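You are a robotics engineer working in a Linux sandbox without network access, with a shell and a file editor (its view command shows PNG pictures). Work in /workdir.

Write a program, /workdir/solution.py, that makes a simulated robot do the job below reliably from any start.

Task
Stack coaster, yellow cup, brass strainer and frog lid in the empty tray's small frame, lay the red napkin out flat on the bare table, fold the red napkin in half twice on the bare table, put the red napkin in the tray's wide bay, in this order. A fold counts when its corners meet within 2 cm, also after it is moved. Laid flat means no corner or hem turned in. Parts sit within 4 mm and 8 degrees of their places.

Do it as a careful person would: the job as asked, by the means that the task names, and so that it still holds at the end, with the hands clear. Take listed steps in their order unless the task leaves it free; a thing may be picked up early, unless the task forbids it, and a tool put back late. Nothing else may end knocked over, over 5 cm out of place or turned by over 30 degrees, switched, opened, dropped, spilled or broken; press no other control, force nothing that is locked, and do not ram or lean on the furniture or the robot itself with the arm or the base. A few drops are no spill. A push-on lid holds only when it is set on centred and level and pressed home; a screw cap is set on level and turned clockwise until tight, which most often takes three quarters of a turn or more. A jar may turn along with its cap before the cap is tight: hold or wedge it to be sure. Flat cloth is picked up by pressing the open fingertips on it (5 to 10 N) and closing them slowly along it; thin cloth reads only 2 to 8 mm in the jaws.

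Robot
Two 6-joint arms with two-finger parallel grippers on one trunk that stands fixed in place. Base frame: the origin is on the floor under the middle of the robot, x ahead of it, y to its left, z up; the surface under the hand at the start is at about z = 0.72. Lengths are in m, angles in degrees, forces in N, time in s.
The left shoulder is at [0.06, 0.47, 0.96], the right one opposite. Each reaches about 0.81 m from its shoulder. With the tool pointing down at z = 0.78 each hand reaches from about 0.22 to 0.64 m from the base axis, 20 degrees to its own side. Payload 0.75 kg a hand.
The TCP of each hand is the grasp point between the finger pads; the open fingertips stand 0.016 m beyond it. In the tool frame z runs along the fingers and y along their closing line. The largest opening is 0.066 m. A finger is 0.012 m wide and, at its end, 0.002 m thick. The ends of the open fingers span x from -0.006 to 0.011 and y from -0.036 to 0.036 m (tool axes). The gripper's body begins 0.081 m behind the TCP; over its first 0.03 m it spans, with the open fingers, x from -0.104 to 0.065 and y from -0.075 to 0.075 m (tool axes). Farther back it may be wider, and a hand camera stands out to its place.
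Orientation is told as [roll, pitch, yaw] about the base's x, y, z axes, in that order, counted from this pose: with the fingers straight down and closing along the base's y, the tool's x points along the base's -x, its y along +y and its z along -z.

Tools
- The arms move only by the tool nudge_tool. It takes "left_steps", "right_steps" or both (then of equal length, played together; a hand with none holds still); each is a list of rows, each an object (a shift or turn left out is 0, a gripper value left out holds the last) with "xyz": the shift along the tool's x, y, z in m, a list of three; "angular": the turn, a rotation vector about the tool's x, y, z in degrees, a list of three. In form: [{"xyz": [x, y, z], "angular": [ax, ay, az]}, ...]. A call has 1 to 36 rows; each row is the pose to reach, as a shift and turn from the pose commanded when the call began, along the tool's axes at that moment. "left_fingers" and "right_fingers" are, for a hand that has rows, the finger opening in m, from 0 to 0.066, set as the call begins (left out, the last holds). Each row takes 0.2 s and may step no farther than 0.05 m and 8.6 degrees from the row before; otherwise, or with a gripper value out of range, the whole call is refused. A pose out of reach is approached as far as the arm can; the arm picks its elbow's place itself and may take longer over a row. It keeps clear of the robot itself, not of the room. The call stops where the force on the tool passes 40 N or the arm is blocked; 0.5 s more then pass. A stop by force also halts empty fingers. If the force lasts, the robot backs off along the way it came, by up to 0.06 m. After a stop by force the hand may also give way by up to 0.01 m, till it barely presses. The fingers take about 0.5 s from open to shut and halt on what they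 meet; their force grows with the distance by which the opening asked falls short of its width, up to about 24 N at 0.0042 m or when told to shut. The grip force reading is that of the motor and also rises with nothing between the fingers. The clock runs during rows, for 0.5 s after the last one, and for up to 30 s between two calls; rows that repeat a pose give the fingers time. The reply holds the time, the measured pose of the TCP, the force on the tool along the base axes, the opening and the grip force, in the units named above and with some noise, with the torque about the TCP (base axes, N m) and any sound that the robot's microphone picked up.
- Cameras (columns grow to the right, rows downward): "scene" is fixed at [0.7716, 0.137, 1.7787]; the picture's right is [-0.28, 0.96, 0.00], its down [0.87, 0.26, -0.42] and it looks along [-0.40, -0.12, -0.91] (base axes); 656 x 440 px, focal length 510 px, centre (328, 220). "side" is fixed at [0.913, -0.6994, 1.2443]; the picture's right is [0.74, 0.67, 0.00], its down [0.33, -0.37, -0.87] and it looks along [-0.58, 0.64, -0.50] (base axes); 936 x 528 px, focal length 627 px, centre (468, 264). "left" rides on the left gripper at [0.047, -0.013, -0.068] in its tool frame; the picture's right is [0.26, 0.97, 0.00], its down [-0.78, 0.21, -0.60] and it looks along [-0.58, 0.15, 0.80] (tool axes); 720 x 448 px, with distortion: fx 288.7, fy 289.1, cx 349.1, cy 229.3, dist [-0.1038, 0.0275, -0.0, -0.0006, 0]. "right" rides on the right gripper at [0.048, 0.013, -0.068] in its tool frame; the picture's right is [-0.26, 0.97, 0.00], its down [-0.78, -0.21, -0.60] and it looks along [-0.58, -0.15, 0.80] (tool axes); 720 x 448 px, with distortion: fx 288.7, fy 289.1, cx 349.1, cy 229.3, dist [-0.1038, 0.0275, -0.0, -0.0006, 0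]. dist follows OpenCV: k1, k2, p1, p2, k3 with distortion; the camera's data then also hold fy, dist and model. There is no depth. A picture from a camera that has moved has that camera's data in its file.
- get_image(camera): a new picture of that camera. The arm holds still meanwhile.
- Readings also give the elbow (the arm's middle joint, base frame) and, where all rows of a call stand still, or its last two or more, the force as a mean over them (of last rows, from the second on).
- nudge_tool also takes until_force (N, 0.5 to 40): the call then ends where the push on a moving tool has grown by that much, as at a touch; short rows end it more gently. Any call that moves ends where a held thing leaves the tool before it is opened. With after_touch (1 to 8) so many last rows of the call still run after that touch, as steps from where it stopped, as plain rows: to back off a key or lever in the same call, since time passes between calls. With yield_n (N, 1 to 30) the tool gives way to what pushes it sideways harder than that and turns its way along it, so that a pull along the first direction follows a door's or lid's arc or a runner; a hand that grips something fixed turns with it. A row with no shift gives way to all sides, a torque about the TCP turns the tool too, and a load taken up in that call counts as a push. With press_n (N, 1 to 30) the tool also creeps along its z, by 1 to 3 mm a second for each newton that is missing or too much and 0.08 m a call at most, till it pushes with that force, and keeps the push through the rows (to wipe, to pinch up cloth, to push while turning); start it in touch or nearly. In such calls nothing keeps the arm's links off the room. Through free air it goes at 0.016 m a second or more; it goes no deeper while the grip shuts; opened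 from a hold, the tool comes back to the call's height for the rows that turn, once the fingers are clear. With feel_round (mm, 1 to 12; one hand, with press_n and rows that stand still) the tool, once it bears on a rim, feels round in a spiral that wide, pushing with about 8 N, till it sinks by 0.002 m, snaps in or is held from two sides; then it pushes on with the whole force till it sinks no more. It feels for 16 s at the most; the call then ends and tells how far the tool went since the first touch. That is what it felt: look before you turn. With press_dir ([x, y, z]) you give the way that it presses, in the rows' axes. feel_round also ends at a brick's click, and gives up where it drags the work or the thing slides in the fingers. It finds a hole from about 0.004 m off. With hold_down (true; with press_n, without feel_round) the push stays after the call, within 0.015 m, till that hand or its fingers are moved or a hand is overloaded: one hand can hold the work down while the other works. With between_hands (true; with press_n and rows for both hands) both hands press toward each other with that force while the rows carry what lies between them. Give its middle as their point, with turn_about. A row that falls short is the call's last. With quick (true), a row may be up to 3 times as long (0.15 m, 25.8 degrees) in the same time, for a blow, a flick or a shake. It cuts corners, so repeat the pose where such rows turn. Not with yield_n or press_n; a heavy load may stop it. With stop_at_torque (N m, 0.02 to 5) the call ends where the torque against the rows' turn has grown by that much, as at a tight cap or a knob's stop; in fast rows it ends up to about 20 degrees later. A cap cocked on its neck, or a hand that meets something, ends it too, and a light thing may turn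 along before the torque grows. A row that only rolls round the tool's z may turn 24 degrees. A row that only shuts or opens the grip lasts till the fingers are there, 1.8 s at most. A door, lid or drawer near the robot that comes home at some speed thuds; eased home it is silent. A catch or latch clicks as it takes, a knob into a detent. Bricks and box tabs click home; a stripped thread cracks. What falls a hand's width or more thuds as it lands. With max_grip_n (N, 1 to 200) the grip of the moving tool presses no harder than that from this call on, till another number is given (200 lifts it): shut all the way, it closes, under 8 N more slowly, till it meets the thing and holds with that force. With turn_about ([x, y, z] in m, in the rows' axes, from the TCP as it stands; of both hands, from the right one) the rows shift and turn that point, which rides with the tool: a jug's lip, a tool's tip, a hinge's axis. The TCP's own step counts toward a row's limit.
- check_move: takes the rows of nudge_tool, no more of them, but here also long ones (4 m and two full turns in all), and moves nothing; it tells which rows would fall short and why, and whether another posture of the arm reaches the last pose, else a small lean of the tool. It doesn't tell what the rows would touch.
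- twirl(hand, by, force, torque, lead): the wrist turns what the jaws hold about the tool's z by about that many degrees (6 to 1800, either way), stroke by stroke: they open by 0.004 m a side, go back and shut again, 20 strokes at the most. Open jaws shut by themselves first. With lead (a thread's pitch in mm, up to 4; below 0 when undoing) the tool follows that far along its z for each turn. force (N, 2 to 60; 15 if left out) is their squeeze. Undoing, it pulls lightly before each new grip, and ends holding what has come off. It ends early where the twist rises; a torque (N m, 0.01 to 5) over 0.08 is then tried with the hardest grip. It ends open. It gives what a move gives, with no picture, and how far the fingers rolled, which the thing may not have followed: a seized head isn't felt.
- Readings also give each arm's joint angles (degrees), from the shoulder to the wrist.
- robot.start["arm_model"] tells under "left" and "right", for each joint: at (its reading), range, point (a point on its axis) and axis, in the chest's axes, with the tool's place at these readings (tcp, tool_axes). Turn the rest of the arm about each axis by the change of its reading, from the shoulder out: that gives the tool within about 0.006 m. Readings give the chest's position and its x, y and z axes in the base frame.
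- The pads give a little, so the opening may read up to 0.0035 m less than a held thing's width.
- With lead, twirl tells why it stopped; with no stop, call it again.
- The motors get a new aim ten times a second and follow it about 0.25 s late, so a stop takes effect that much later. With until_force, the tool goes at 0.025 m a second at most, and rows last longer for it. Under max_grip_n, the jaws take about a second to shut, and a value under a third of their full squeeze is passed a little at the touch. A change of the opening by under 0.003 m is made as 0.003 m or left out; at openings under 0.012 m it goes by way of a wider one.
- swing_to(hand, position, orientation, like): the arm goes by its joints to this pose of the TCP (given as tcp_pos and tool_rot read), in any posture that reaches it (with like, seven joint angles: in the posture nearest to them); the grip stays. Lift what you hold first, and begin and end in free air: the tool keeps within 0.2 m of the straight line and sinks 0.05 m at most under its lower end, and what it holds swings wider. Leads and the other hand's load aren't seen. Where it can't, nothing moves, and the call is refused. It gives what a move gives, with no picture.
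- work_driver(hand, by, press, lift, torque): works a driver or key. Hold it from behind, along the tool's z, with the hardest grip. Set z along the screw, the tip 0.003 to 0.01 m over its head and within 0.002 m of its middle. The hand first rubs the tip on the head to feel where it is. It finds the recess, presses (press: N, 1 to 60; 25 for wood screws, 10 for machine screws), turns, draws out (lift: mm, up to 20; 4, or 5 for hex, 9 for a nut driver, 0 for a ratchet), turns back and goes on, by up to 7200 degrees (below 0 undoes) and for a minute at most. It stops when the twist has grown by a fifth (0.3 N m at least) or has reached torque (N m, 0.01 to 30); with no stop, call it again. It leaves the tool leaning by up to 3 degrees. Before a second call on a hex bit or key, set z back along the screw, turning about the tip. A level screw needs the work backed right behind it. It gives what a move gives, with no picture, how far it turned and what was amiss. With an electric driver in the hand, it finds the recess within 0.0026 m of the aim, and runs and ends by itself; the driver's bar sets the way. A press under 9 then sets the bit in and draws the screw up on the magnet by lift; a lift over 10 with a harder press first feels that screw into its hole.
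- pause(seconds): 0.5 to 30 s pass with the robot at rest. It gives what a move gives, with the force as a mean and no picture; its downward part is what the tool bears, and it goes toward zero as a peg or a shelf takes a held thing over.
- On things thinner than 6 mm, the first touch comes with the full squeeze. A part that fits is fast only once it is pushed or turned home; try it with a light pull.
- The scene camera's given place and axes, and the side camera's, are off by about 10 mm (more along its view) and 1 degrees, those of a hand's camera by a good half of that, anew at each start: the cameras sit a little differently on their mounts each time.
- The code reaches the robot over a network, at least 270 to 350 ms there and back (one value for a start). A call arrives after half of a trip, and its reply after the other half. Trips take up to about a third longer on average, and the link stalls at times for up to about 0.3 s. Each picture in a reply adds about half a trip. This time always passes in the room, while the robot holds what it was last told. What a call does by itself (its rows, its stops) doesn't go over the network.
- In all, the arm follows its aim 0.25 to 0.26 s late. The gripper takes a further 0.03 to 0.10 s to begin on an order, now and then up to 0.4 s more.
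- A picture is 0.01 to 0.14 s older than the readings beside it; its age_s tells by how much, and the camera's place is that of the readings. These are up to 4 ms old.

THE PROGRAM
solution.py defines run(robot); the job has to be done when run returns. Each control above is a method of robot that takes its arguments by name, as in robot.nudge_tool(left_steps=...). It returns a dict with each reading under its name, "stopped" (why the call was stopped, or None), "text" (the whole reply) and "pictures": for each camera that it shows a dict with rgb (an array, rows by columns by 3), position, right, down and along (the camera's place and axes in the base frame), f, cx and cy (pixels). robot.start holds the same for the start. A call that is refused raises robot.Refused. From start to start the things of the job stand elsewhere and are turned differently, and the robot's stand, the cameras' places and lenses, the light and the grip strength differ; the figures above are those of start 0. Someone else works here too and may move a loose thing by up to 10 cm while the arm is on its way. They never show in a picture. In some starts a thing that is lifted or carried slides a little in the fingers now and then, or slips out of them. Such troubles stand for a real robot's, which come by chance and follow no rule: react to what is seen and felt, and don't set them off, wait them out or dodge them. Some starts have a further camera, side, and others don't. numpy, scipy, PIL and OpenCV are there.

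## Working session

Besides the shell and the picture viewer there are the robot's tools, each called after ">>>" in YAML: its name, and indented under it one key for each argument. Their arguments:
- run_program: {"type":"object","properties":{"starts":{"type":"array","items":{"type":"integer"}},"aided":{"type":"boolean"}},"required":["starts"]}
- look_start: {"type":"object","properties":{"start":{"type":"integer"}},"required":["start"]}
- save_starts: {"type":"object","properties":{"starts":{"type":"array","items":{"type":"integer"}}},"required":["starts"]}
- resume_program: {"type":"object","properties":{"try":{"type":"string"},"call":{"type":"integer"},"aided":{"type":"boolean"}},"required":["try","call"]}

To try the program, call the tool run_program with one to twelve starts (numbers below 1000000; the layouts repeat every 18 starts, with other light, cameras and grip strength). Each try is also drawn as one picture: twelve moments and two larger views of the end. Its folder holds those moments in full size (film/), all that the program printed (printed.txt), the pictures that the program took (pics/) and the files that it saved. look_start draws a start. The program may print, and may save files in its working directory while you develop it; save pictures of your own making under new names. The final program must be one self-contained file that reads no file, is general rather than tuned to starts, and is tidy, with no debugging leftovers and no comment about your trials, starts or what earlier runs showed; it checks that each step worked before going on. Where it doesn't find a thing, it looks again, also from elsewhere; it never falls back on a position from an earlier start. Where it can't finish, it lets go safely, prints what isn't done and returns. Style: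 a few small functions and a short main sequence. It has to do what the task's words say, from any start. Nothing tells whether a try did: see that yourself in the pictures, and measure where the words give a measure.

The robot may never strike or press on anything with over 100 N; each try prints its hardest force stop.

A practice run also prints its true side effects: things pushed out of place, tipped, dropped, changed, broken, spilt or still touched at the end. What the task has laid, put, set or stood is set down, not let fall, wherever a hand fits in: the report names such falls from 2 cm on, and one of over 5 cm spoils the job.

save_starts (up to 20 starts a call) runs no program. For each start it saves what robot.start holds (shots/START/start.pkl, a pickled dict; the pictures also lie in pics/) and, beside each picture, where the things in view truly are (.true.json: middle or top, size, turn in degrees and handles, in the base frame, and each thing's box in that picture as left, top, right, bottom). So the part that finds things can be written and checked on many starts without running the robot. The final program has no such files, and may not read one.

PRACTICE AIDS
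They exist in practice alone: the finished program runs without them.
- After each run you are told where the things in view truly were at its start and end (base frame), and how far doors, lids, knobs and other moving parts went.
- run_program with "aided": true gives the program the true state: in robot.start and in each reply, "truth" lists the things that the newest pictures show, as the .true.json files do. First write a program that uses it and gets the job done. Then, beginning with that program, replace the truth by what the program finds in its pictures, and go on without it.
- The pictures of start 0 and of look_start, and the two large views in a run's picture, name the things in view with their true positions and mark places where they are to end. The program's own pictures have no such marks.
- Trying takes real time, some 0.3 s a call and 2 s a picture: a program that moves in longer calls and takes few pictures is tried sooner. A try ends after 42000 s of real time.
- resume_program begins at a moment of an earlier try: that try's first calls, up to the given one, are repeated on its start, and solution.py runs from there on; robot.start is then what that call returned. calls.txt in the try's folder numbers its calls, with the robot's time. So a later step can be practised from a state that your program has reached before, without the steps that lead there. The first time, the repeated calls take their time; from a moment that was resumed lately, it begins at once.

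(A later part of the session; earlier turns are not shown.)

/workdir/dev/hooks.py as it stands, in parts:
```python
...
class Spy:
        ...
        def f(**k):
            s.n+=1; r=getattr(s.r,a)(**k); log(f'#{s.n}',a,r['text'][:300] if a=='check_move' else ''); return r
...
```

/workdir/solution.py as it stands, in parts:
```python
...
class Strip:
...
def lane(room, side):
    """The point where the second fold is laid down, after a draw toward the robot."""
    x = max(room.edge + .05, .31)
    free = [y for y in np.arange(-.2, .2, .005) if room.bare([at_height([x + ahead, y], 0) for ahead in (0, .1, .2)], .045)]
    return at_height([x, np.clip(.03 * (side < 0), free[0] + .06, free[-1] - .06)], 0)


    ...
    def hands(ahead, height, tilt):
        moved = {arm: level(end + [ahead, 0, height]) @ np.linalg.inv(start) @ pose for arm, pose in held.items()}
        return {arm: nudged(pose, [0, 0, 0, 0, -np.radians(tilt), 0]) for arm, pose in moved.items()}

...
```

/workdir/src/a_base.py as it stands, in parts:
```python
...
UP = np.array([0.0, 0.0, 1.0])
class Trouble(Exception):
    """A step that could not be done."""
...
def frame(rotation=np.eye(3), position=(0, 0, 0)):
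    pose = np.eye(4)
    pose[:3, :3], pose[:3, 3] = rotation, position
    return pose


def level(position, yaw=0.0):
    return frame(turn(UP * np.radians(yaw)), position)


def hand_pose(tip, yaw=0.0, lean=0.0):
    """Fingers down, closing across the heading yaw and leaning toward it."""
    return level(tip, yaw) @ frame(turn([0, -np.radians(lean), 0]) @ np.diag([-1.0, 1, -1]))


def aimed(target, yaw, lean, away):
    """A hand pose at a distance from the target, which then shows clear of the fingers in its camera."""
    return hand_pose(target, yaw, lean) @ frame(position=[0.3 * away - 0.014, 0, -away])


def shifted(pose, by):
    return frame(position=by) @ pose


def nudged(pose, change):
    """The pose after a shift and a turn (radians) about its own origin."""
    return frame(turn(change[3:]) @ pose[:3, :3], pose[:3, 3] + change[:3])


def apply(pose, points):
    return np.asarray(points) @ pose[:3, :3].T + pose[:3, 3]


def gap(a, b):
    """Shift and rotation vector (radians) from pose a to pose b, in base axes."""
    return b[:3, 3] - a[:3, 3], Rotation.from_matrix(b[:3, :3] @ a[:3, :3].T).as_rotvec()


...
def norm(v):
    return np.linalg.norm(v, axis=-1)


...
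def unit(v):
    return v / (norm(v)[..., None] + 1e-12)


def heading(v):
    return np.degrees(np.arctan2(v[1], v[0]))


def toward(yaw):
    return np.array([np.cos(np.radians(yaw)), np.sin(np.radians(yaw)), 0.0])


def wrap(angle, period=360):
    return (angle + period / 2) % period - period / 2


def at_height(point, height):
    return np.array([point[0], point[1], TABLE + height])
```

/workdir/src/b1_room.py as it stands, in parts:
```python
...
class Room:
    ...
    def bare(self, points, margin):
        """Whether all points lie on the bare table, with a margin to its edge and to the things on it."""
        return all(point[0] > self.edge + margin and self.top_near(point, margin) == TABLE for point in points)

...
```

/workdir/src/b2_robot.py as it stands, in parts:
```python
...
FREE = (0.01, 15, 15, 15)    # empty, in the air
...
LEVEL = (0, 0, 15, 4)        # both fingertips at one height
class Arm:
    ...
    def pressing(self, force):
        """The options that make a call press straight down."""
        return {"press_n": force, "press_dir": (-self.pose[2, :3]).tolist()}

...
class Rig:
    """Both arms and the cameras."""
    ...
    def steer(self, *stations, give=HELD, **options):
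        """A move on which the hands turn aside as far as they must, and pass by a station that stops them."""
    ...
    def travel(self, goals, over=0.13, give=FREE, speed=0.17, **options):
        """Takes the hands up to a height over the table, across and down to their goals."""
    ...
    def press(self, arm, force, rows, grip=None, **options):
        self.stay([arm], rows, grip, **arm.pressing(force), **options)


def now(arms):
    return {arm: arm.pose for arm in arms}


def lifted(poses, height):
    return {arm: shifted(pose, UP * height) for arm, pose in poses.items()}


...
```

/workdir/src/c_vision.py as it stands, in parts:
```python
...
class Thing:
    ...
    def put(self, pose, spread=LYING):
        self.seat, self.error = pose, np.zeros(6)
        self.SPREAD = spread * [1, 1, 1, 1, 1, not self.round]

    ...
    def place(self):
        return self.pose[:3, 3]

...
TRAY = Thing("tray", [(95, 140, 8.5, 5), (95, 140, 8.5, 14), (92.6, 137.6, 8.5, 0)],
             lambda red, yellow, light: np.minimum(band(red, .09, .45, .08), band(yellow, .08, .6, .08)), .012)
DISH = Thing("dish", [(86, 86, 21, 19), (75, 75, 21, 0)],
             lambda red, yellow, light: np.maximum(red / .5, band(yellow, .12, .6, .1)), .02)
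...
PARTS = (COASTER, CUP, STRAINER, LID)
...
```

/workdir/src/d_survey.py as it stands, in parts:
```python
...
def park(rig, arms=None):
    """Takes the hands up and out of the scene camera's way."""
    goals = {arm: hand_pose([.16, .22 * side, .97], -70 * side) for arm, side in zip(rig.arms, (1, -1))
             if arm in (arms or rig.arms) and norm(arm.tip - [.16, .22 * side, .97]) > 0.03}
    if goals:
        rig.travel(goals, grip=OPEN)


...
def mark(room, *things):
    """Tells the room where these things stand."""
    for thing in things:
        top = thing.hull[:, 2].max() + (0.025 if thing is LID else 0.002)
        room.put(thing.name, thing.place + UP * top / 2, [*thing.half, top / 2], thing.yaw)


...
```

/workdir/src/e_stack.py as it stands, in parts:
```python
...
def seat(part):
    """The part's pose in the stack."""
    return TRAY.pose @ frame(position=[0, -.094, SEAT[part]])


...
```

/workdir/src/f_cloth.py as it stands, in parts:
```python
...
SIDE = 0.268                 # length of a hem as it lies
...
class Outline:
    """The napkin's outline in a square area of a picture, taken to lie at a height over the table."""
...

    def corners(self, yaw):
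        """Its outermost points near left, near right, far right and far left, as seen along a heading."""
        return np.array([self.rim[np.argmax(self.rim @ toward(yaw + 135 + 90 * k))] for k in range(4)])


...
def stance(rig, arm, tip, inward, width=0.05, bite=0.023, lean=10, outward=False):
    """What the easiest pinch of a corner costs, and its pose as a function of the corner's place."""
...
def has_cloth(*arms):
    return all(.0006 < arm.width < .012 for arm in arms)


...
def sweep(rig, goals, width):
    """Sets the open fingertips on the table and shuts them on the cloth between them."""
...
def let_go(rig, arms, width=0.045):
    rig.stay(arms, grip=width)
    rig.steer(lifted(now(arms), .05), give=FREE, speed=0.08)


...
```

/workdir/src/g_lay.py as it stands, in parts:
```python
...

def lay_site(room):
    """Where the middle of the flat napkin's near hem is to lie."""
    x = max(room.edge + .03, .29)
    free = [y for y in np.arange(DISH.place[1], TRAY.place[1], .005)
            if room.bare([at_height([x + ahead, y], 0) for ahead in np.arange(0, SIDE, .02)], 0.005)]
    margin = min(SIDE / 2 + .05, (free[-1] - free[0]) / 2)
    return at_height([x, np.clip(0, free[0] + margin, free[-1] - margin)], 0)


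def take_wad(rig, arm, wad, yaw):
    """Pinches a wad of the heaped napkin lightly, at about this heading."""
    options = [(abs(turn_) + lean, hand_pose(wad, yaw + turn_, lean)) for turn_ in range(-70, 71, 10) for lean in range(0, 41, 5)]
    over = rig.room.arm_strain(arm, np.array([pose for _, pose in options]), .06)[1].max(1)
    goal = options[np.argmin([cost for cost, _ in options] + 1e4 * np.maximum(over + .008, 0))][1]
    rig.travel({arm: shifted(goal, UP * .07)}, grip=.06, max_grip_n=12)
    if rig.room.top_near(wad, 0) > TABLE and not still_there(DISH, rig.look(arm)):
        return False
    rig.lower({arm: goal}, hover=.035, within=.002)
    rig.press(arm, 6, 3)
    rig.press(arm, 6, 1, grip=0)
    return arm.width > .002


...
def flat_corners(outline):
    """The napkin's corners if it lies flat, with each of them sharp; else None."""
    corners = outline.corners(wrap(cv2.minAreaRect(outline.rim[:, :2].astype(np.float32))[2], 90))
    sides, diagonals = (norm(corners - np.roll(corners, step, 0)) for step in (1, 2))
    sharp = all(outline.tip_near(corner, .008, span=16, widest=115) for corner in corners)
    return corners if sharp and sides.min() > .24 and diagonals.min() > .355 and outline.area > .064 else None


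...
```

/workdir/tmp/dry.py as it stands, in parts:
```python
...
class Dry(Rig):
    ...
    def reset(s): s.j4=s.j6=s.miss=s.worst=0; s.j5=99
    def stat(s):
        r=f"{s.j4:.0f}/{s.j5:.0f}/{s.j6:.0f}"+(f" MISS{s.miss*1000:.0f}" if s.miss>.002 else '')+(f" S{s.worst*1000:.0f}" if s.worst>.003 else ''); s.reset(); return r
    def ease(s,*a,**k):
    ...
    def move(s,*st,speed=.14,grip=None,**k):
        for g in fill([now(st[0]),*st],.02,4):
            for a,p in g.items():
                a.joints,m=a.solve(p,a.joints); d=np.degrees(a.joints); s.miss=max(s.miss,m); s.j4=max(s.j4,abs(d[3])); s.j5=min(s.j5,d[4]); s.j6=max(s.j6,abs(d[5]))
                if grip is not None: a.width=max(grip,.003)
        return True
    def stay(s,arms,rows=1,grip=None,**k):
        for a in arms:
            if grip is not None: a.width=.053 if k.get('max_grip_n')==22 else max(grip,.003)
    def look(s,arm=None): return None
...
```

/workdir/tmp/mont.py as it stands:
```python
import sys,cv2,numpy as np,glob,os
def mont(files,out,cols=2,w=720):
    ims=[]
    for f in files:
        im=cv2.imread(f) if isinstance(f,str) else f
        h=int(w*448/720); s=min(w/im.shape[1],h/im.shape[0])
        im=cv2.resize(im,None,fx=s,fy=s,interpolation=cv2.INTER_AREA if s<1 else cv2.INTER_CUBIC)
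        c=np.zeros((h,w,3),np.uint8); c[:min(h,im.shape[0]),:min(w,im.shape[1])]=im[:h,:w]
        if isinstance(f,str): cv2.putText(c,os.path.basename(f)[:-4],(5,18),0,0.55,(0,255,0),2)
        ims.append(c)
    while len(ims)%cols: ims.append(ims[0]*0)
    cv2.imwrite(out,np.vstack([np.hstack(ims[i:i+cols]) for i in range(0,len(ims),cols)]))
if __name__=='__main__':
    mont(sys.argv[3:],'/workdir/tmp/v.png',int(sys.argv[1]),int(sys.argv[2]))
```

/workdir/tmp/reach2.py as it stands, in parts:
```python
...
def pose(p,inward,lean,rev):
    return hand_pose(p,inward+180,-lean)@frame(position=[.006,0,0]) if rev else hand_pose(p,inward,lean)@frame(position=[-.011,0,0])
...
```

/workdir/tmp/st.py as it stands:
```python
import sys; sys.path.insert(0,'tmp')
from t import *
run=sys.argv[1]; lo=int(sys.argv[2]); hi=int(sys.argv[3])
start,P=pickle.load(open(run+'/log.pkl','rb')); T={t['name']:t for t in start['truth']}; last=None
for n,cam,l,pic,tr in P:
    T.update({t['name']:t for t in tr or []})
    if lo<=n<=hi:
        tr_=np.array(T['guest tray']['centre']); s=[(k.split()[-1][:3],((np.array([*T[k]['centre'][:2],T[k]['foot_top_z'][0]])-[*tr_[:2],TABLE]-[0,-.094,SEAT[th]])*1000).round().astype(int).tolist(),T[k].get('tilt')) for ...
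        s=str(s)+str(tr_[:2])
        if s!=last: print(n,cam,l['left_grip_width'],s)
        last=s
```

```bash
cd /workdir && cp src/h_fold.py bak/h_fold_cfold.py && cat > src/h_fold.py <<'EOF'


# ---------------------------------------------------------------- folding the napkin
# For each fold the hands pinch both ends of the middle line and lift the napkin by it. Then they draw it
# toward the robot and down, so that the two hanging halves come to lie on each other.
P = {}

RIDGE = (0.001, 20, 6, 3)    # how readily hands yield that hold such a line
# Stations of the two draws: distance from the end, height, and tilt of the hands.
FIRST_DRAW = [(.21, .15, 10), (.21, .125, 10), (.16, .095, 10), (.11, .08, 15), (.055, .055, 25), (0, .02, 35)]
SECOND_DRAW = [(.19, .14, 15), (.19, .115, 15), (.145, .088, 15), (.1, .072, 15), (.05, .05, 20), (0, .02, 25)]


def rims_at(rig, corners, yaws):
    """The napkin's rim at each corner, as the hand on that side sees it from above."""
    rims = [None] * 4
    for pair in ((0, 1), (3, 2)):
        rig.travel({arm: aimed(at_height(corners[k], 0), yaw, 0, .09) for arm, k, yaw in zip(rig.arms, pair, yaws)},
                   over=.07, grip=.06)
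        for arm, k in zip(rig.arms, pair):
            outline = Outline(rig.look(arm), .6 * corners[k] + .4 * corners.mean(0), .14)
            rims[k] = outline.rim[outline.real]
    return rims


def side_middle(corners, rims, a, b, bias=0.0):
    """The point of the rim halfway from corner a to corner b, or None if the rim is not there."""
    along = unit((corners[b] - corners[a]) * [1, 1, 0])
    out = np.cross(along, UP) * np.sign(np.cross(along, UP) @ (corners[a] - corners.mean(0)))
    near = [rims[k][norm((rims[k] - corners[k])[:, :2]) < .045] for k in (a, b)]
    if not all(map(len, near)):
        return None
    ends = [rim[np.argmax(rim @ (way * along + .3 * out))] for rim, way in zip(near, (-1, 1))]
    middle = np.mean(ends, 0) + along * bias
    rim = np.vstack([rims[a], rims[b]]) - middle
    rim = rim[(np.abs(rim @ along) < .03) & (np.abs(rim @ out) < .035)]
    DBG('ends', a, b, ends, middle, along, out, rim)
    return at_height(middle + out * np.median(rim @ out), .002) if len(rim) > 30 else None


def edge_pose(point, yaw, lean):
    """A hand with the lowest part of its fingertips on a point."""
    return hand_pose(point, yaw, lean) @ frame(position=[-.0025 - .0085 * np.clip(lean / 8, -1, 1), 0, 0])


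def line_grips(rig, points, yaws, width, like):
    """Both hands' poses on two points: in reach, clear of each other and leaning about as they would like."""
    leans = np.arange(-50, 51, 5)
    picks = np.indices((len(leans), len(leans))).reshape(2, -1)
    poses = {arm: np.array([edge_pose(point, yaw, lean) for lean in leans])[pick]
             for arm, point, yaw, pick in zip(rig.arms, points, yaws, picks)}
    strain = rig.room.strain(poses, {arm: width for arm in rig.arms}).max(1)
    best = np.argmin(((leans[picks].T - like) ** 2).sum(1) / 1e6 + strain)
    DBG('grips', leans[picks[:, best]], strain[best], points)
    return {arm: poses[arm][best] for arm in poses}


def land(rig, arm, goal, force):
    """Presses the open fingertips on the cloth, again and again until they are centred on the goal."""
    aim = goal
    for attempt in range(4):
        rig.move(lifted({arm: aim}, .03))
        rig.move({arm: aim}, speed=0.04, free=False)
        rig.press(arm, force, 3)
        miss = (arm.tip - goal[:3, 3]) * [1, 1, 0]
        if abs(miss @ goal[:3, 1]) < .0012 and norm(miss) < .003:
            break
        aim = shifted(aim, -miss)


def pinch_line(rig, goals, width, force):
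    """Shuts both hands on the cloth at once, so that one ridge rises between them."""
    rig.travel(lifted(goals, .04), over=.06, give=RIDGE, grip=width, max_grip_n=200)
    for arm in goals:
        land(rig, arm, goals[arm], force)
    down = -unit(sum(arm.pose[2, :3] for arm in goals))
    for narrower in (.04, .02)[width < .05:]:
        rig.stay(rig.arms, 2, narrower, press_n=force, press_dir=down.tolist())
    rig.stay(rig.arms, grip=0)
    return has_cloth(*goals)


def carried(held, place, yaw, tilt):
    """The hands that hold a line, moved so that it lies at a place across a heading, and tilted toward that."""
    left, right = (pose[:3, 3] for pose in held.values())
    motion = level(place, yaw) @ np.linalg.inv(level(at_height((left + right) / 2, 0), heading(left - right) - 90))
    return {arm: nudged(motion @ pose, np.r_[0, 0, 0, -toward(yaw + 90) * np.radians(tilt)]) for arm, pose in held.items()}


def draw_down(rig, end, way, pull=0.0):
    """Lifts the pinched line, pulls it taut, and draws the napkin down toward the robot. False if it is lost."""
    line = rig.left.tip - rig.right.tip
    held = {arm: shifted(arm.pose, unit(line) * pull * side) for arm, side in zip(rig.arms, (1, -1))}
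    (ahead, height, tilt), yaw = way[0], heading(line) - 90
    first, last = at_height(rig.right.tip + line / 2, height), end + [ahead, 0, height]
    rig.steer(lifted(held, .03), give=RIDGE, speed=0.08)
    rig.steer(lifted(held, height - .005), give=RIDGE, speed=0.08)
    rig.steer(*[carried(held, first + (last - first) * share ** 2, yaw * (1 - share), tilt * share)
                for share in (.25, .5, .75, 1)], give=RIDGE, speed=0.1)
    DBG('over')
    rig.steer(*[carried(held, end + [ahead, 0, height], 0, tilt) for ahead, height, tilt in way[1:]], give=RIDGE, speed=0.06)
    DBG('down')
    kept = has_cloth(*rig.arms)
    rig.stay(rig.arms, grip=.025)
    rig.steer({arm: shifted(arm.pose, [-.012, 0, .03]) for arm in rig.arms}, speed=0.05)
    rig.steer(lifted(now(rig.arms), .05), give=FREE)
    return kept


def fold_once(rig, corners):
    """Folds the flat napkin in half, to one side of the robot's middle."""
    yaw = heading(corners[0] - corners[1] + corners[3] - corners[2]) - 90
    rims = rims_at(rig, corners, (yaw - 90, yaw + 90))
    left, right = side_middle(corners, rims, 0, 3, P.get('bl', .001)), side_middle(corners, rims, 1, 2, P.get('br', .005))
    if left is None or right is None:
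        return False
    line = heading(left - right)
    goals = line_grips(rig, [left - toward(line) * .012, right + toward(line) * .012], (line - 180, line), .04, (15, 15))
    if not pinch_line(rig, goals, .04, P.get('f1', 8)):
        return let_go(rig, rig.arms)
    x = max(rig.room.edge + .025, .33)
    low, high = lane(rig.room, x, SIDE / 2 + .012)
    return draw_down(rig, at_height([x, np.clip(.045 if high > .02 else -.045, low, high)], 0), FIRST_DRAW, P.get('pull1', .007))


def iron(rig, corners):
    """Presses the first crease flat."""
    along, middle = unit(corners[0] - corners[1]), corners[:2].mean(0)
    yaw = heading(along) - 90
    for offsets in ((.115, -.03), (.03, -.115)):
        goals = {arm: edge_pose(at_height(middle + along * offset + toward(yaw) * .008, .002), yaw, 15)
                 for arm, offset in zip(rig.arms, offsets)}
        rig.travel(lifted(goals, .04), over=.05, give=LEVEL, grip=.045)
        rig.steer(goals, give=LEVEL, speed=0.04, free=False)
        rig.stay(rig.arms, 4, **rig.left.pressing(10))
        rig.steer(lifted(goals, .045))


def fold_again(rig, corners):
    """Folds the strip in half. The hand on whose side it lies takes the far hems, well inside so that both come along."""
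    yaw, side = heading(corners[0] - corners[1]) - 90, 1 if corners[:, 1].mean() > 0 else -1
    if P.get('iron'):
        iron(rig, corners)
    rims = rims_at(rig, corners, (yaw, yaw))
    crease, hems = side_middle(corners, rims, 1, 0), side_middle(corners, rims, 2, 3)
    if crease is None or hems is None:
        return False
    line = heading(hems - crease)
    points = [hems - toward(line) * .022, crease + toward(line) * .008][::side]
    if not pinch_line(rig, line_grips(rig, points, (line, line), .064, (-15, 20)[::side]), .064, 10):
        return let_go(rig, rig.arms)
    x = max(rig.room.edge + .03, .36)
    return draw_down(rig, at_height([x, np.clip(.05 if side > 0 else 0, *lane(rig.room, x, SIDE / 4 + .02))], 0), SECOND_DRAW) and side


# ---------------------------------------------------------------- stowing the napkin

def open_corner(rig, guess, outward):
    """Where the outermost hems at the folded napkin's open corner meet, as the left hand sees it."""
    rig.travel({rig.left: aimed(at_height(guess, 0), outward, -5, .09)}, over=.1, grip=.064)
    outline = Outline(rig.look(rig.left), guess, .08, .006)
    rim = outline.rim[outline.real]
    if outline.area < .001:
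        raise Trouble("the folded napkin is not where it was laid")
    rim = rim[norm(rim - rim[np.argmax(rim @ toward(outward))]) < .045]
    return at_height(sum(way * max(rim @ way) for way in (toward(outward + 45), toward(outward - 45))), 0)


def lift_packet(rig, guess, outward):
    """Gathers the four corners in the left hand and lifts the folded napkin by them."""
    arm, corner = rig.left, open_corner(rig, guess, outward)
    if not sweep(rig, {arm: stance(rig, arm, corner, outward + 180, .064, P.get('bite', .034), 0, True)[1](corner)}, .064):
        return False
    grip, inward = arm.pose, -toward(outward)
    rig.steer(*[{arm: shifted(grip, UP * rise + inward * back)} for rise, back in ((.04, 0), (.13, .03), (.22, .07))],
              free=False)
    return has_cloth(arm)


def lay_packet(rig, corner, yaw):
    """Draws the hanging napkin down along a heading, so that its open corner comes to lie at this point."""
    arm = rig.left

    def hand(back, height, lean):
        return {arm: hand_pose(corner - toward(yaw) * back + UP * height, yaw, lean)}

    rig.steer(hand(.21, .22, 0), free=False)
    rig.steer(hand(.2, .17, 0), hand(.16, .145, 15), hand(.095, .115, 15), hand(.033, .055, 25), speed=0.1, free=False)
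    rig.steer(hand(0, .012, 25), speed=0.05)
    held = has_cloth(arm)
    let_go(rig, [arm], .04)
    return held


def stow(rig, guess, outward):
    """Lays the folded napkin in the tray's wide bay."""
    corner, yaw = apply(TRAY.pose, [.066, -.022, .007]), TRAY.yaw - 45
    if not lift_packet(rig, guess, outward):
        return False
    rig.steer(lifted(now([rig.left]), .09), {rig.left: hand_pose(corner - toward(yaw) * .12 + UP * .31, yaw, 15)}, free=False)
    return lay_packet(rig, corner, yaw)


def DBG(*a):
    pass
EOF
python3 - <<'EOF'
import re
p='/workdir/src/g_lay.py'; s=open(p).read()
old=s[s.index('def lay_site'):s.index('def take_wad')]
new='''def lane(room, x, half):
    """The lowest and highest y along which a thing of this half width can be drawn over bare table toward x."""
    free = [y for y in np.arange(DISH.place[1], TRAY.place[1], .005)
            if room.bare([at_height([x + ahead, y], 0) for ahead in np.arange(0, SIDE, .02)], 0.005)]
    if len(free) * .005 < SIDE:
        raise Trouble("there is no room on the table for the napkin")
    half = min(half, (free[-1] - free[0]) / 2)
    return free[0] + half, free[-1] - half


def lay_site(room):
    """Where the middle of the flat napkin's near hem is to lie."""
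    x = max(room.edge + .03, .29)
    return at_height([x, np.clip(0, *lane(room, x, SIDE / 2 + .05))], 0)


'''
s=s.replace(old,new)
s=s.replace("corners = outline.corners(wrap(cv2.minAreaRect(outline.rim[:, :2].astype(np.float32))[2], 90))","corners = outline.corners()")
open(p,'w').write(s)
p='/workdir/src/f_cloth.py'; s=open(p).read()
s=s.replace('''    def corners(self, yaw):
        """Its outermost points near left, near right, far right and far left, as seen along a heading."""
''','''    def corners(self):
        """Its outermost points near left, near right, far right and far left."""
        yaw = wrap(cv2.minAreaRect(self.rim[:, :2].astype(np.float32))[2], 90)
''')
open(p,'w').write(s)
EOF
cat tmp/lib.py | head -20
cat > tmp/dry2.py <<'EOF'
import sys; sys.path.insert(0,'tmp')
from dry import *
import lib
G=[]
def DBG(n,*a):
    if n=='grips': G.append(f"{a[0]}{a[1]*1000:.0f}")
lib.DBG=DBG
class FO:
    def __init__(s,view,mid,half,h=0): s.rim=s.pts(mid); s.real=np.ones(len(s.rim),bool); s.area=.01
lib.Outline=FO
def rect(C):
    t=np.linspace(0,1,250)[:,None]; return np.vstack([a+(b-a)*t for a,b in zip(C,np.roll(C,1,0))])
ends=[]; _dd=lib.draw_down
def dd(rig,end,*a): ends.append(end); return _dd(rig,end,*a)
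lib.draw_down=dd; lib.P.update(eval(os.environ.get('P','{}')))
for n in map(int,sys.argv[1:] or (0,2,3,5,6,9,10,12,16,17)):
    r=Dry(n); o=[]
    def step(name,f,*a):
        G.clear()
        try: v=f(r,*a); o.append(name+' '+r.stat()+' '+''.join(G)); return v
        except Trouble as e: o.append(name+' !!'+str(e)[:12]+r.stat()+''.join(G)); raise
    try:
        for p in PARTS: p.put(seat(p))
        mark(r.room,*PARTS); park(r); r.reset(); site=lay_site(r.room); C=site+np.array([[-.012,.134,0],[-.012,-.134,0],[.256,-.134,0],[.256,.134,0]])
        FO.pts=lambda s,m:rect(C); step('f1',fold_once,C); park(r); r.reset(); o.append(str(ends[-1][:2].round(3)))
        C=ends[-1]+np.array([[-.012,.135,0],[-.012,-.135,0],[.122,-.135,0],[.122,.135,0]])
        side=step('f2',fold_again,C); park(r); r.reset(); o.append(str(ends[-1][:2].round(3)))
        C=ends[-1]+np.array([[-.012,.07,0],[-.012,-.07,0],[.122,-.07,0],[.122,.07,0]])
        step('stow',stow,C[3 if side>0 else 2],45*side)
    except Trouble as e: pass
    print(n,' | '.join(o))
EOF
./build.sh dev/st.py; python3 tmp/dry2.py
```

```text
import sys; sys.path.insert(0,"/workdir/tmp")
import pickle,sys,json,glob,time
for f in sorted(glob.glob('/workdir/src/*.py')): exec(compile(open(f).read(),f,'exec'))
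np.set_printoptions(precision=3,suppress=True,linewidth=200)
def truth(n):
    T={}
    for f in glob.glob(f'/workdir/shots/{n}/pics/*.true.json'):
        for t in json.load(open(f))['things']: T[t['name']]=t
    if 'guest tray' not in T: b=T["tray's wide bay"]['top']; T['guest tray']=dict(centre=[b[0],b[1]-.044,.728],yaw=-90.,foot_top_z=[.72,.736])
    return T
def startof(n): return pickle.load(open(f'/workdir/shots/{n}/start.pkl','rb'))
def furnish_true(room,T):
    t=np.array(T['guest tray']['centre']); d=T['bamboo dish']
    room.put('tray',t,[.095,.14,.008]); room.put('stack',[t[0],t[1]-.0915,.775],[.026,.026,.055])
    room.put('dish',d['centre'],[.086,.086,.011],d['yaw']); room.put('crate',[t[0]+.115+.2,t[1]+.04+.2,.875],[.2,.2,.155])
NAMES={'guest tray':TRAY,'bamboo dish':DISH,'wooden coaster':COASTER,'yellow guest cup':CUP,'brass strainer':STRAINER,'frog lid':LID}
def tpose(t):
    return level([*t['centre'][:2],t['foot_top_z'][0] if 'foot_top_z' in t else TABLE],t['yaw']+90)
def draw(view,things,im=None,s=1):
    im=cv2.resize(view.rgb[...,::-1].copy(),None,fx=s,fy=s,interpolation=cv2.INTER_CUBIC) if im is None else im
1688 solution.py
0 f1 83/18/66 [15 15]0 | [0.33  0.027] | f2 54/18/162 [10 35]0 | [0.36 0.05] | stow 45/18/94 
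2 f1 62/18/68 [15 15]0 | [0.382 0.045] | f2 86/15/162 [15 45]0 | [0.387 0.05 ] | stow 36/26/92 
3 f1 84/18/64 [-10  15]0 | [0.332 0.045] | f2 36/18/162 [ 0 30]0 | [0.36 0.05] | stow 47/20/94 
5 f1 85/19/67 [15 15]0 | [0.33  0.045] | f2 36/18/162 [ 0 30]0 | [0.36 0.05] | stow 62/19/102 
6 f1 !!no clear way19/38/65 S17[15 15]0
9 f1 67/18/82 [10 15]0 | [ 0.33  -0.073] | f2 !!no clear way33/35/132 S19[ 30 -10]0
10 f1 67/18/83 [10 15]0 | [ 0.33  -0.075] | f2 !!no clear way40/27/131 S9[ 35 -10]0
12 f1 71/18/105 [ 5 35]0 | [0.382 0.071] | f2 85/17/162 [ 5 45]3 | [0.387 0.05 ] | stow 39/28/92 
16 f1 22/17/75 S7 [15 15]0 | [ 0.33  -0.045] | f2 38/16/163 S7 [30  0]0 | [0.36 0.  ] | stow 33/18/49 
17 f1 85/18/67 [15 15]0 | [0.33  0.045] | f2 36/18/162 [ 0 30]0 | [0.36 0.05] | stow 60/19/94 
```

```bash
cd /workdir && V=1 python3 tmp/dry2.py 6 9 10 16 | cut -c1-260
```

```text
    7 9 [('l:lid18', 13), ('l:lid16', 11), ('l:lid19', 6)] [([0.357, 0.143, 0.765], -97, 21, -41), ([0.357, -0.094, 0.762], -270, 31, 28)]
    8 9 [('l:lid19', 17), ('l:lid17', 15), ('l:wedge', 12)] [([0.33, 0.142, 0.749], -111, 32, -22), ([0.33, -0.094, 0.745], -269, 36, 23)]
6 f1 !!no clear way19/38/65 S17[15 15]0
    7 9 [('arms21', 6), ('l:lid18', 5), ('l:lid19', 5)] [([0.385, 0.032, 0.764], -93, 11, -88), ([0.385, -0.058, 0.758], -91, 24, 31)]
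    8 9 [('r:roll', 19), ('l:lid19', 14), ('l:lid18', 8)] [([0.36, 0.033, 0.752], -94, 10, -63), ([0.36, -0.059, 0.743], -89, 25, 32)]
9 f1 67/18/82 [10 15]0 | [ 0.33  -0.073] | f2 !!no clear way33/35/132 S19[ 30 -10]0
    5 9 [('l:lid18', 6), ('l:lid16', 2), ('l:wedge', 1)] [([0.435, 0.029, 0.789], -98, 32, -50), ([0.435, -0.061, 0.784], -90, 20, 30)]
    6 9 [('l:lid18', 9), ('l:lid16', 6), ('l:wedge', 2)] [([0.41, 0.029, 0.781], -104, 32, -44), ([0.41, -0.061, 0.773], -90, 22, 27)]
    7 9 [('l:lid18', 7), ('l:lid19', 6), ('r:roll', 2)] [([0.384, 0.029, 0.768], -122, 45, -25), ([0.385, -0.061, 0.758], -90, 23, 27)]
10 f1 67/18/83 [10 15]0 | [ 0.33  -0.075] | f2 !!no clear way40/27/131 S9[ 35 -10]0
    7 9 [('l:lid18', 7), ('r:wedge', 4), ('l:lid19', 3)] [([0.357, 0.075, 0.763], -92, 12, -97), ([0.358, -0.163, 0.762], -269, 19, 43)]
    8 10 [('l:lid18', 7), ('l:wedge', 4), ('r:roll', 3)] [([0.385, 0.046, 0.761], -86, 29, -63), ([0.385, -0.049, 0.757], -90, 19, 3)]
16 f1 22/17/75 S7 [15 15]0 | [ 0.33  -0.045] | f2 38/16/163 S7 [30  0]0 | [0.36 0.  ] | stow 33/18/49 
```

```bash
cd /workdir && grep -E "RES +(up|over|down)|ease" runs/137_start0/dev.txt | tail -12 | cut -c1-330; cat > tmp/dry3.py <<'EOF'
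import sys; sys.path.insert(0,'tmp')
from dry import *
import lib
lib.DBG=lambda *a:None
def dev(r,held,end,way):
    st=[carried(held,end+[a,0,h],0,t) for a,h,t in way]; e,w=Rig.ease(r,st,RIDGE)
    out=np.array([[np.degrees(gap(s[a],q[a])[1]) for a in r.arms] for s,q in zip(st,e)])  # station, arm, xyz
    return np.abs(out).max((0,1)),w
for n in map(int,sys.argv[1:]):
    r=Dry(n)
    for p in PARTS: p.put(seat(p))
    mark(r.room,*PARTS); park(r); print(n,TRAY.place[:2],r.room.edge,np.round(lane(r.room,.33,SIDE/2+.012),3),np.round(lane(r.room,.36,SIDE/4+.02),3))
    for a in r.arms: a.width=.003
    site=lay_site(r.room)+[.122,0,0]; held=line_grips(r,[site+[0,.13,.002],site+[0,-.13,.002]],(-90,90),.04,(15,15))
    ys=(.07,.045,.025,0,-.025,-.045,-.07,-.09)
    print('   y',*[f'{y:13.3f}' for y in ys])
    f=lambda d,w:f'{d[0]:3.0f},{d[1]:2.0f},{d[2]:2.0f} s{w*1000:<2.0f}'
    for x in (.30,.33,.36,.39): print(' T1',x,*[f(*dev(r,held,at_height([x,y],0),FIRST_DRAW)) for y in ys])
    for side,leans in ((1,(5,30)),(-1,(30,0))):
        held={a:edge_pose(at_height([.38+.053*s*side,0],0),0,l) for a,s,l in zip(r.arms,(1,-1),leans)}
        for x in (.33,.36,.39): print(' T2',x,*[f(*dev(r,held,at_height([x,y],0),SECOND_DRAW)) for y in ys],side)
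EOF
python3 tmp/dry3.py 0 6 9 16
```

```text
   ease 0.1 ['hd0 t1>90', 'hd0 t0>0']
   ease 0.4 ['hd-0 t5>-7', 'hd-0 t30>1']
   ease 0.1 ['hd-0 t6>-4', 'hd0 t32>1']
   ease 0.1 ['hd-0 t7>-26', 'hd0 t32>2']
RES  up [100] [[-4, 56, 12], [-13, 54, 11], [21, 50, 11], [16, 67, 48]] ['hd-0 t7>-26', 'hd-0 t32>0'] [0.0024, 0.0027]
   ease 0.1 ['hd-262 t26>16', 'hd-263 t36>67']
RES  over [96] [[-6, 53, 27], [-13, 53, 23], [28, 51, 27], [21, 69, 67]] ['hd-261 t26>14', 'hd-263 t36>68'] [0.0024, 0.0027]
   ease 0.2 ['hd-262 t10>26', 'hd-261 t30>73']
RES  down [102] [[114, 52, 1], [112, 54, 1], [124, 50, 6], [92, 65, 7]] ['hd-262 t11>27', 'hd-261 t31>73'] [0.0024, 0.0027]
   ease 0.1 ['hd-263 t10>29', 'hd-261 t31>73']
   ease 0.0 ['hd-262 t10>30', 'hd-260 t31>73']
   ease 0.0 ['hd-70 t0>0', 'hd70 t0>0']
0 [0.385 0.32 ] 0.257 [-0.051  0.027] [-0.11   0.086]
   y         0.070         0.045         0.025         0.000        -0.025        -0.045        -0.070        -0.090
 T1 0.3  15,17, 2 s14   2, 2, 1 s11   2, 1, 1 s12   2, 9, 2 s10   4,10, 2 s10   6,11, 2 s11   5,23, 2 s13   3,24, 4 s18
 T1 0.33   7, 6, 1 s15   4, 2, 1 s0    3, 2, 1 s0    5, 4, 1 s0    5,22, 0 s0    2,26, 0 s1    2,28, 0 s0    2,29, 0 s0 
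 T1 0.36   6,13, 3 s17   4,10, 1 s0    4, 6, 1 s0    4,15, 1 s1    3,22, 0 s1    2,24, 0 s0    2,26, 0 s1    2,26, 0 s0 
 T1 0.39   7,21, 1 s39   2,16, 7 s4    4,12, 2 s1    4,14, 1 s0    2,20, 0 s0    2,22, 0 s0    2,24, 0 s1    3,29, 0 s1 
 T2 0.33   2,16, 0 s0    2,17, 0 s0    2,19, 0 s0    2,19, 1 s0    2,20, 1 s0    4,25, 1 s0   13,26, 6 s18  16,27, 6 s15 1
 T2 0.36   1,13, 0 s1    2,15, 0 s0    1,16, 0 s0    2,20, 0 s0    3,27, 1 s0    8,28, 3 s0   14,29, 6 s16  20,32, 6 s20 1
 T2 0.39   1,16, 0 s0    1,16, 0 s0    2,21, 0 s0    3,28, 1 s1    7,31, 3 s0   14,32, 6 s17  19,36, 6 s17  25,43, 8 s29 1
 T2 0.33   8,25, 6 s8    8,20, 1 s0    2,21, 0 s0    1,20, 0 s0    1,19, 0 s0    1,18, 0 s0    1,16, 0 s0    1,15, 0 s0  -1
 T2 0.36  11,28,11 s16   9,28, 1 s0    3,22, 0 s0    2,17, 0 s0    1,16, 0 s0    1,15, 0 s0    1,14, 0 s0    1,13, 0 s0  -1
 T2 0.39  16,33, 7 s30  10,31, 2 s1    4,30, 1 s0    3,23, 0 s0    2,16, 0 s0    1,13, 0 s0    2,16, 0 s0    2,22, 0 s0  -1
6 [0.335 0.32 ] 0.20700000000000002 [-0.034  0.024] [-0.093  0.083]
   y         0.070         0.045         0.025         0.000        -0.025        -0.045        -0.070        -0.090
 T1 0.3   5, 1, 3 s21   6, 9, 3 s10   4,11, 2 s10   5,12, 1 s0    4,10, 2 s10   6,11, 1 s11   4,23, 2 s12   3,26, 2 s12
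 T1 0.33   5,10, 7 s30   4, 7, 7 s5    6, 8, 3 s2    5, 7, 3 s3    5,20, 1 s0    3,26, 0 s0    2,28, 0 s0    2,29, 0 s0 
 T1 0.36   5,13, 1 s30   7, 8, 0 s27   7, 4, 2 s28   4, 7, 2 s9    4,22, 1 s1    2,24, 1 s0    2,26, 0 s1    2,26, 0 s0 
 T1 0.39   2,21, 2 s34   3,16, 0 s39   3,12, 1 s35   4, 9, 2 s9    3,20, 0 s1    3,22, 0 s0    2,24, 0 s0    2,25, 0 s1 
 T2 0.33   2,16, 0 s0    2,17, 0 s0    2,19, 1 s0    2,20, 1 s0    2,20, 1 s0    4,25, 1 s0   13,25, 6 s18  15,27, 6 s15 1
 T2 0.36   2,13, 0 s0    1,15, 0 s0    1,16, 0 s0    2,20, 0 s0    3,27, 1 s0    8,28, 3 s0   14,29, 6 s16  20,32, 6 s20 1
 T2 0.39   2,16, 0 s1    1,16, 0 s0    2,21, 0 s0    3,28, 1 s1    7,31, 3 s0   14,31, 6 s17  19,36, 6 s18  25,43, 8 s29 1
 T2 0.33  10,25, 4 s28   9,20, 5 s2    2,21, 0 s0    1,20, 0 s0    1,19, 0 s0    1,18, 0 s0    1,16, 0 s0    1,15, 0 s0  -1
 T2 0.36  11,28, 4 s39   5,28, 3 s7    3,22, 0 s0    2,17, 0 s0    1,16, 0 s0    1,15, 0 s0    1,14, 0 s0    2,13, 0 s0  -1
 T2 0.39  16,33, 3 s36   9,31, 9 s34   4,30, 1 s0    3,23, 0 s0    2,16, 0 s0    1,13, 0 s0    2,16, 0 s0    2,22, 0 s0  -1
9 [0.385 0.22 ] 0.257 [-0.136 -0.073] [-0.195 -0.014]
   y         0.070         0.045         0.025         0.000        -0.025        -0.045        -0.070        -0.090
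 T1 0.3   1, 2, 1 s11   1, 1, 1 s12   2,25, 1 s11   3,25, 3 s11  16,18, 3 s20   5,12, 0 s16   4,20, 0 s20   3,22, 0 s23
 T1 0.33  12, 5, 0 s0    6, 1, 1 s0   10, 2, 3 s14   6, 2, 1 s30  12,22, 2 s8    2,27, 0 s0    2,28, 0 s1    3,29, 0 s0 
 T1 0.36  13,12, 1 s0    6, 7, 1 s1   10,10, 1 s15   6,21, 4 s18  12,23, 3 s8    2,24, 0 s0    3,26, 0 s1    4,29, 1 s0 
 T1 0.39  13,20, 1 s0    8,16, 1 s0    5,18, 1 s23   2,16, 3 s35  18,21, 8 s6    3,26, 0 s0    4,31, 1 s0    5,37, 1 s1 
 T2 0.33   5,21, 0 s26   8,24, 1 s7    1,19, 0 s0    2,20, 1 s0    2,20, 1 s0    4,25, 1 s0   13,25, 6 s18  15,27, 6 s15 1
 T2 0.36   3, 9, 6 s28  14,21, 3 s7    1,16, 0 s0    2,20, 0 s0    3,27, 1 s0    8,28, 3 s0   14,29, 6 s16  20,32, 6 s20 1
 T2 0.39   2,17, 1 s34  12,19, 3 s5    2,21, 0 s0    3,28, 1 s1    7,31, 3 s0   14,31, 6 s17  19,36, 6 s18  25,43, 8 s29 1
 T2 0.33  14,25, 1 s26  11,22, 0 s23  12,19, 1 s13   9,15, 5 s9   13,15, 2 s5    9,14, 1 s4    1,16, 0 s0    1,15, 0 s0  -1
 T2 0.36  11,28, 6 s46   8,28, 4 s36  12,22, 2 s19   9,15, 7 s17   7, 9, 5 s19  10,14, 4 s12   1,14, 0 s0    1,13, 0 s0  -1
 T2 0.39  16,33, 7 s44   9,31, 3 s37   5,30, 4 s46  12,22, 6 s33  11,16, 4 s26   9,11, 3 s15   2,16, 0 s0    2,22, 0 s0  -1
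16 [0.335 0.27 ] 0.20700000000000002 [-0.104 -0.026] [-0.163  0.033]
   y         0.070         0.045         0.025         0.000        -0.025        -0.045        -0.070        -0.090
 T1 0.3   5, 6, 1 s23   3,10, 3 s29   2, 2, 2 s23   5,12, 2 s2    7,12, 1 s0    9,12, 1 s0    4,23, 2 s12   3,26, 2 s12
 T1 0.33   1, 7, 6 s53   3, 9, 2 s32   6,10, 8 s26   5, 4, 3 s3    6,18, 5 s1    5,22, 3 s4    2,28, 0 s0    2,29, 0 s0 
 T1 0.36   2,13, 0 s37   1, 8, 3 s36   1, 8, 1 s36   2, 6, 4 s32   3, 7, 2 s32   3,12, 2 s22   2,26, 0 s1    2,26, 0 s0 
 T1 0.39   3,21, 3 s36   5,16, 2 s41   1,12, 2 s39   4, 8, 4 s39   2,12, 1 s32   2,15, 1 s24   2,23, 0 s0    2,25, 0 s1 
 T2 0.33   2,15, 0 s0    2,17, 0 s0    1,19, 0 s0    2,20, 1 s0    2,20, 1 s0    4,25, 1 s0   13,25, 6 s18  15,27, 6 s15 1
 T2 0.36   1,13, 0 s0    2,15, 1 s0    1,16, 0 s0    2,20, 0 s0    3,27, 1 s0    8,28, 3 s0   15,29, 6 s16  20,32, 6 s20 1
 T2 0.39   2,16, 2 s1    1,16, 0 s0    2,21, 0 s0    3,28, 1 s1    7,31, 3 s0   14,32, 6 s17  19,36, 6 s17  25,43, 8 s29 1
 T2 0.33  12,25, 5 s27  11,20, 2 s29  14,14, 3 s25  11,12, 4 s7    1,19, 0 s0    1,18, 0 s0    1,16, 0 s0    1,15, 0 s0  -1
 T2 0.36  11,28, 2 s33   8,28, 5 s37   6,22, 2 s30   4,15, 2 s14   1,16, 0 s0    1,15, 0 s0    1,14, 0 s0    1,13, 0 s0  -1
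 T2 0.39  17,33, 3 s28  13,31, 3 s26   4,30, 2 s18   3,23, 4 s24   2,16, 0 s0    1,13, 0 s0    2,16, 0 s0    2,22, 0 s0  -1
```

```bash
cd /workdir && python3 - <<'EOF'
p='/workdir/src/h_fold.py'; s=open(p).read()
old=s[s.index('def draw_down'):s.index('def fold_once')]
new='''def draw_stations(held, end, way):
    return [carried(held, end + [ahead, 0, height], 0, tilt) for ahead, height, tilt in way]


def easiest_end(rig, held, way, ends):
    """Of these ends of a draw, each with a cost, the one for which the hands have to turn aside least."""
    def cost(option):
        stations = draw_stations(held, option[1], way)
        eased, strain = rig.ease(stations, RIDGE)
        twist = max(norm(gap(planned[arm], poses[arm])[1][::2]) for planned, poses in zip(stations, eased) for arm in held)
        return option[0] + 15 * strain + .2 * twist

    return min(ends, key=cost)[1]


def draw_down(rig, way, ends, pull=0.0):
    """Lifts the pinched line, pulls it taut, and draws the napkin down toward the robot. False if it is lost."""
    line = rig.left.tip - rig.right.tip
    held = {arm: shifted(arm.pose, unit(line) * pull * side) for arm, side in zip(rig.arms, (1, -1))}
    (ahead, height, tilt), yaw, end = way[0], heading(line) - 90, easiest_end(rig, held, way, ends)
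    first, last = at_height(rig.right.tip + line / 2, height), end + [ahead, 0, height]
    rig.steer(lifted(held, .03), give=RIDGE, speed=0.08)
    rig.steer(lifted(held, height - .005), give=RIDGE, speed=0.08)
    rig.steer(*[carried(held, first + (last - first) * share ** 2, yaw * (1 - share), tilt * share)
                for share in (.25, .5, .75, 1)], give=RIDGE, speed=0.1)
    DBG('over', end)
    rig.steer(*draw_stations(held, end, way[1:]), give=RIDGE, speed=0.06)
    DBG('down', end)
    kept = has_cloth(*rig.arms)
    rig.stay(rig.arms, grip=.025)
    rig.steer({arm: shifted(arm.pose, [-.012, 0, .03]) for arm in rig.arms}, speed=0.05)
    rig.steer(lifted(now(rig.arms), .05), give=FREE)
    return kept


def ends_near(room, x, y, half):
    """Points where a draw of this half width can end, each with its distance from the best place."""
    x = max(room.edge + .025, x)
    low, high = lane(room, x, half)
    return [(abs(aside - y) + ahead, at_height([x + ahead, aside], 0))
            for aside in np.linspace(max(low, -.1), max(min(high, .07), low), 13) for ahead in (0, .02)]


'''
s=s.replace(old,new)
s=s.replace('''    x = max(rig.room.edge + .025, .33)
    low, high = lane(rig.room, x, SIDE / 2 + .012)
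    return draw_down(rig, at_height([x, np.clip(.045 if high > .02 else -.045, low, high)], 0), FIRST_DRAW, P.get('pull1', .007))
''','''    ends = [(cost + 5 * max(0, .03 - abs(end[1])), end) for cost, end in ends_near(rig.room, .33, .045, SIDE / 2 + .012)]
    return draw_down(rig, FIRST_DRAW, ends, P.get('pull1', .007))
''')
s=s.replace('''    x = max(rig.room.edge + .03, .36)
    return draw_down(rig, at_height([x, np.clip(.05 if side > 0 else 0, *lane(rig.room, x, SIDE / 4 + .02))], 0), SECOND_DRAW) and side
''','''    return draw_down(rig, SECOND_DRAW, ends_near(rig.room, .36 if side > 0 else .34, .05, SIDE / 4 + .02)) and side
''')
open(p,'w').write(s)
p='/workdir/tmp/dry2.py'; s=open(p).read()
s=s.replace("""    if n=='grips': G.append(f"{a[0]}{a[1]*1000:.0f}")""","""    if n=='grips': G.append(f"{a[0]}{a[1]*1000:.0f}")
    if n=='down': ends.append(a[0]); G.append(' '.join(show(x.pose) for x in r.arms))
    if n=='over': r.reset()
def show(P):
    z=P[:3,2]; return f"hd{wrap(heading(P[:3,1])-90):.0f} t{np.degrees(np.arccos(min(1,-z[2]))):.0f}>{heading(z):.0f}"
""")
s=s.replace("""ends=[]; _dd=lib.draw_down
def dd(rig,end,*a): ends.append(end); return _dd(rig,end,*a)
lib.draw_down=dd; ""","ends=[]; ")
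open(p,'w').write(s)
EOF
time python3 tmp/dry2.py
```

```text
0 f1 83/18/65 [15 15]0hd-92 t20>-26 hd91 t36>21 | [0.33  0.027] | f2 52/18/162 [10 35]0hd90 t17>37 hd91 t34>78 | [0.36  0.056] | stow 45/18/94 
2 f1 64/18/68 [15 15]0hd-90 t18>-52 hd91 t33>25 | [0.382 0.047] | f2 93/26/162 [15 45]0hd89 t22>44 hd91 t44>84 | [ 0.382 -0.005] | stow 36/26/91 
3 f1 84/18/57 [-10  15]0hd-90 t36>17 hd91 t37>22 | [0.332 0.045] | f2 30/18/162 [ 0 30]0hd90 t15>-1 hd91 t30>72 | [0.36  0.048] | stow 47/20/95 
5 f1 85/19/67 [15 15]0hd-91 t16>-61 hd91 t37>23 | [0.33  0.043] | f2 31/18/162 [ 0 30]0hd90 t15>-1 hd91 t30>72 | [0.36  0.046] | stow 62/19/102 
6 f1 !!no clear way0/99/0 S17[15 15]0
9 f1 67/18/71 [10 15]0hd-90 t36>-17 hd91 t15>63 | [ 0.33  -0.073] | f2 54/18/175 MISS394 [ 30 -10]0hd-91 t30>-73 hd-65 t27>23 | [ 0.34  -0.057] | stow 23/18/35 
10 f1 67/18/71 [10 15]0hd-90 t36>-17 hd91 t15>62 | [ 0.33  -0.075] | f2 55/18/175 MISS392 [ 35 -10]0hd-90 t35>-81 hd-65 t27>23 | [ 0.34  -0.065] | stow 23/18/34 
12 f1 71/18/105 [ 5 35]0hd-91 t29>-7 hd91 t34>77 | [0.382 0.071] | f2 82/22/162 [ 5 45]3hd90 t17>17 hd91 t44>83 | [0.382 0.07 ] | stow 39/28/91 
16 f1 !!no clear way0/99/0 S11[15 15]0
17 f1 84/18/66 [15 15]0hd-91 t16>-59 hd91 t37>22 | [0.33  0.035] | f2 51/18/162 [ 5 35]0hd90 t15>19 hd91 t34>78 | [0.36  0.056] | stow 60/19/94 
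real	1m54.579s
user	1m54.100s
sys	0m0.235s
```

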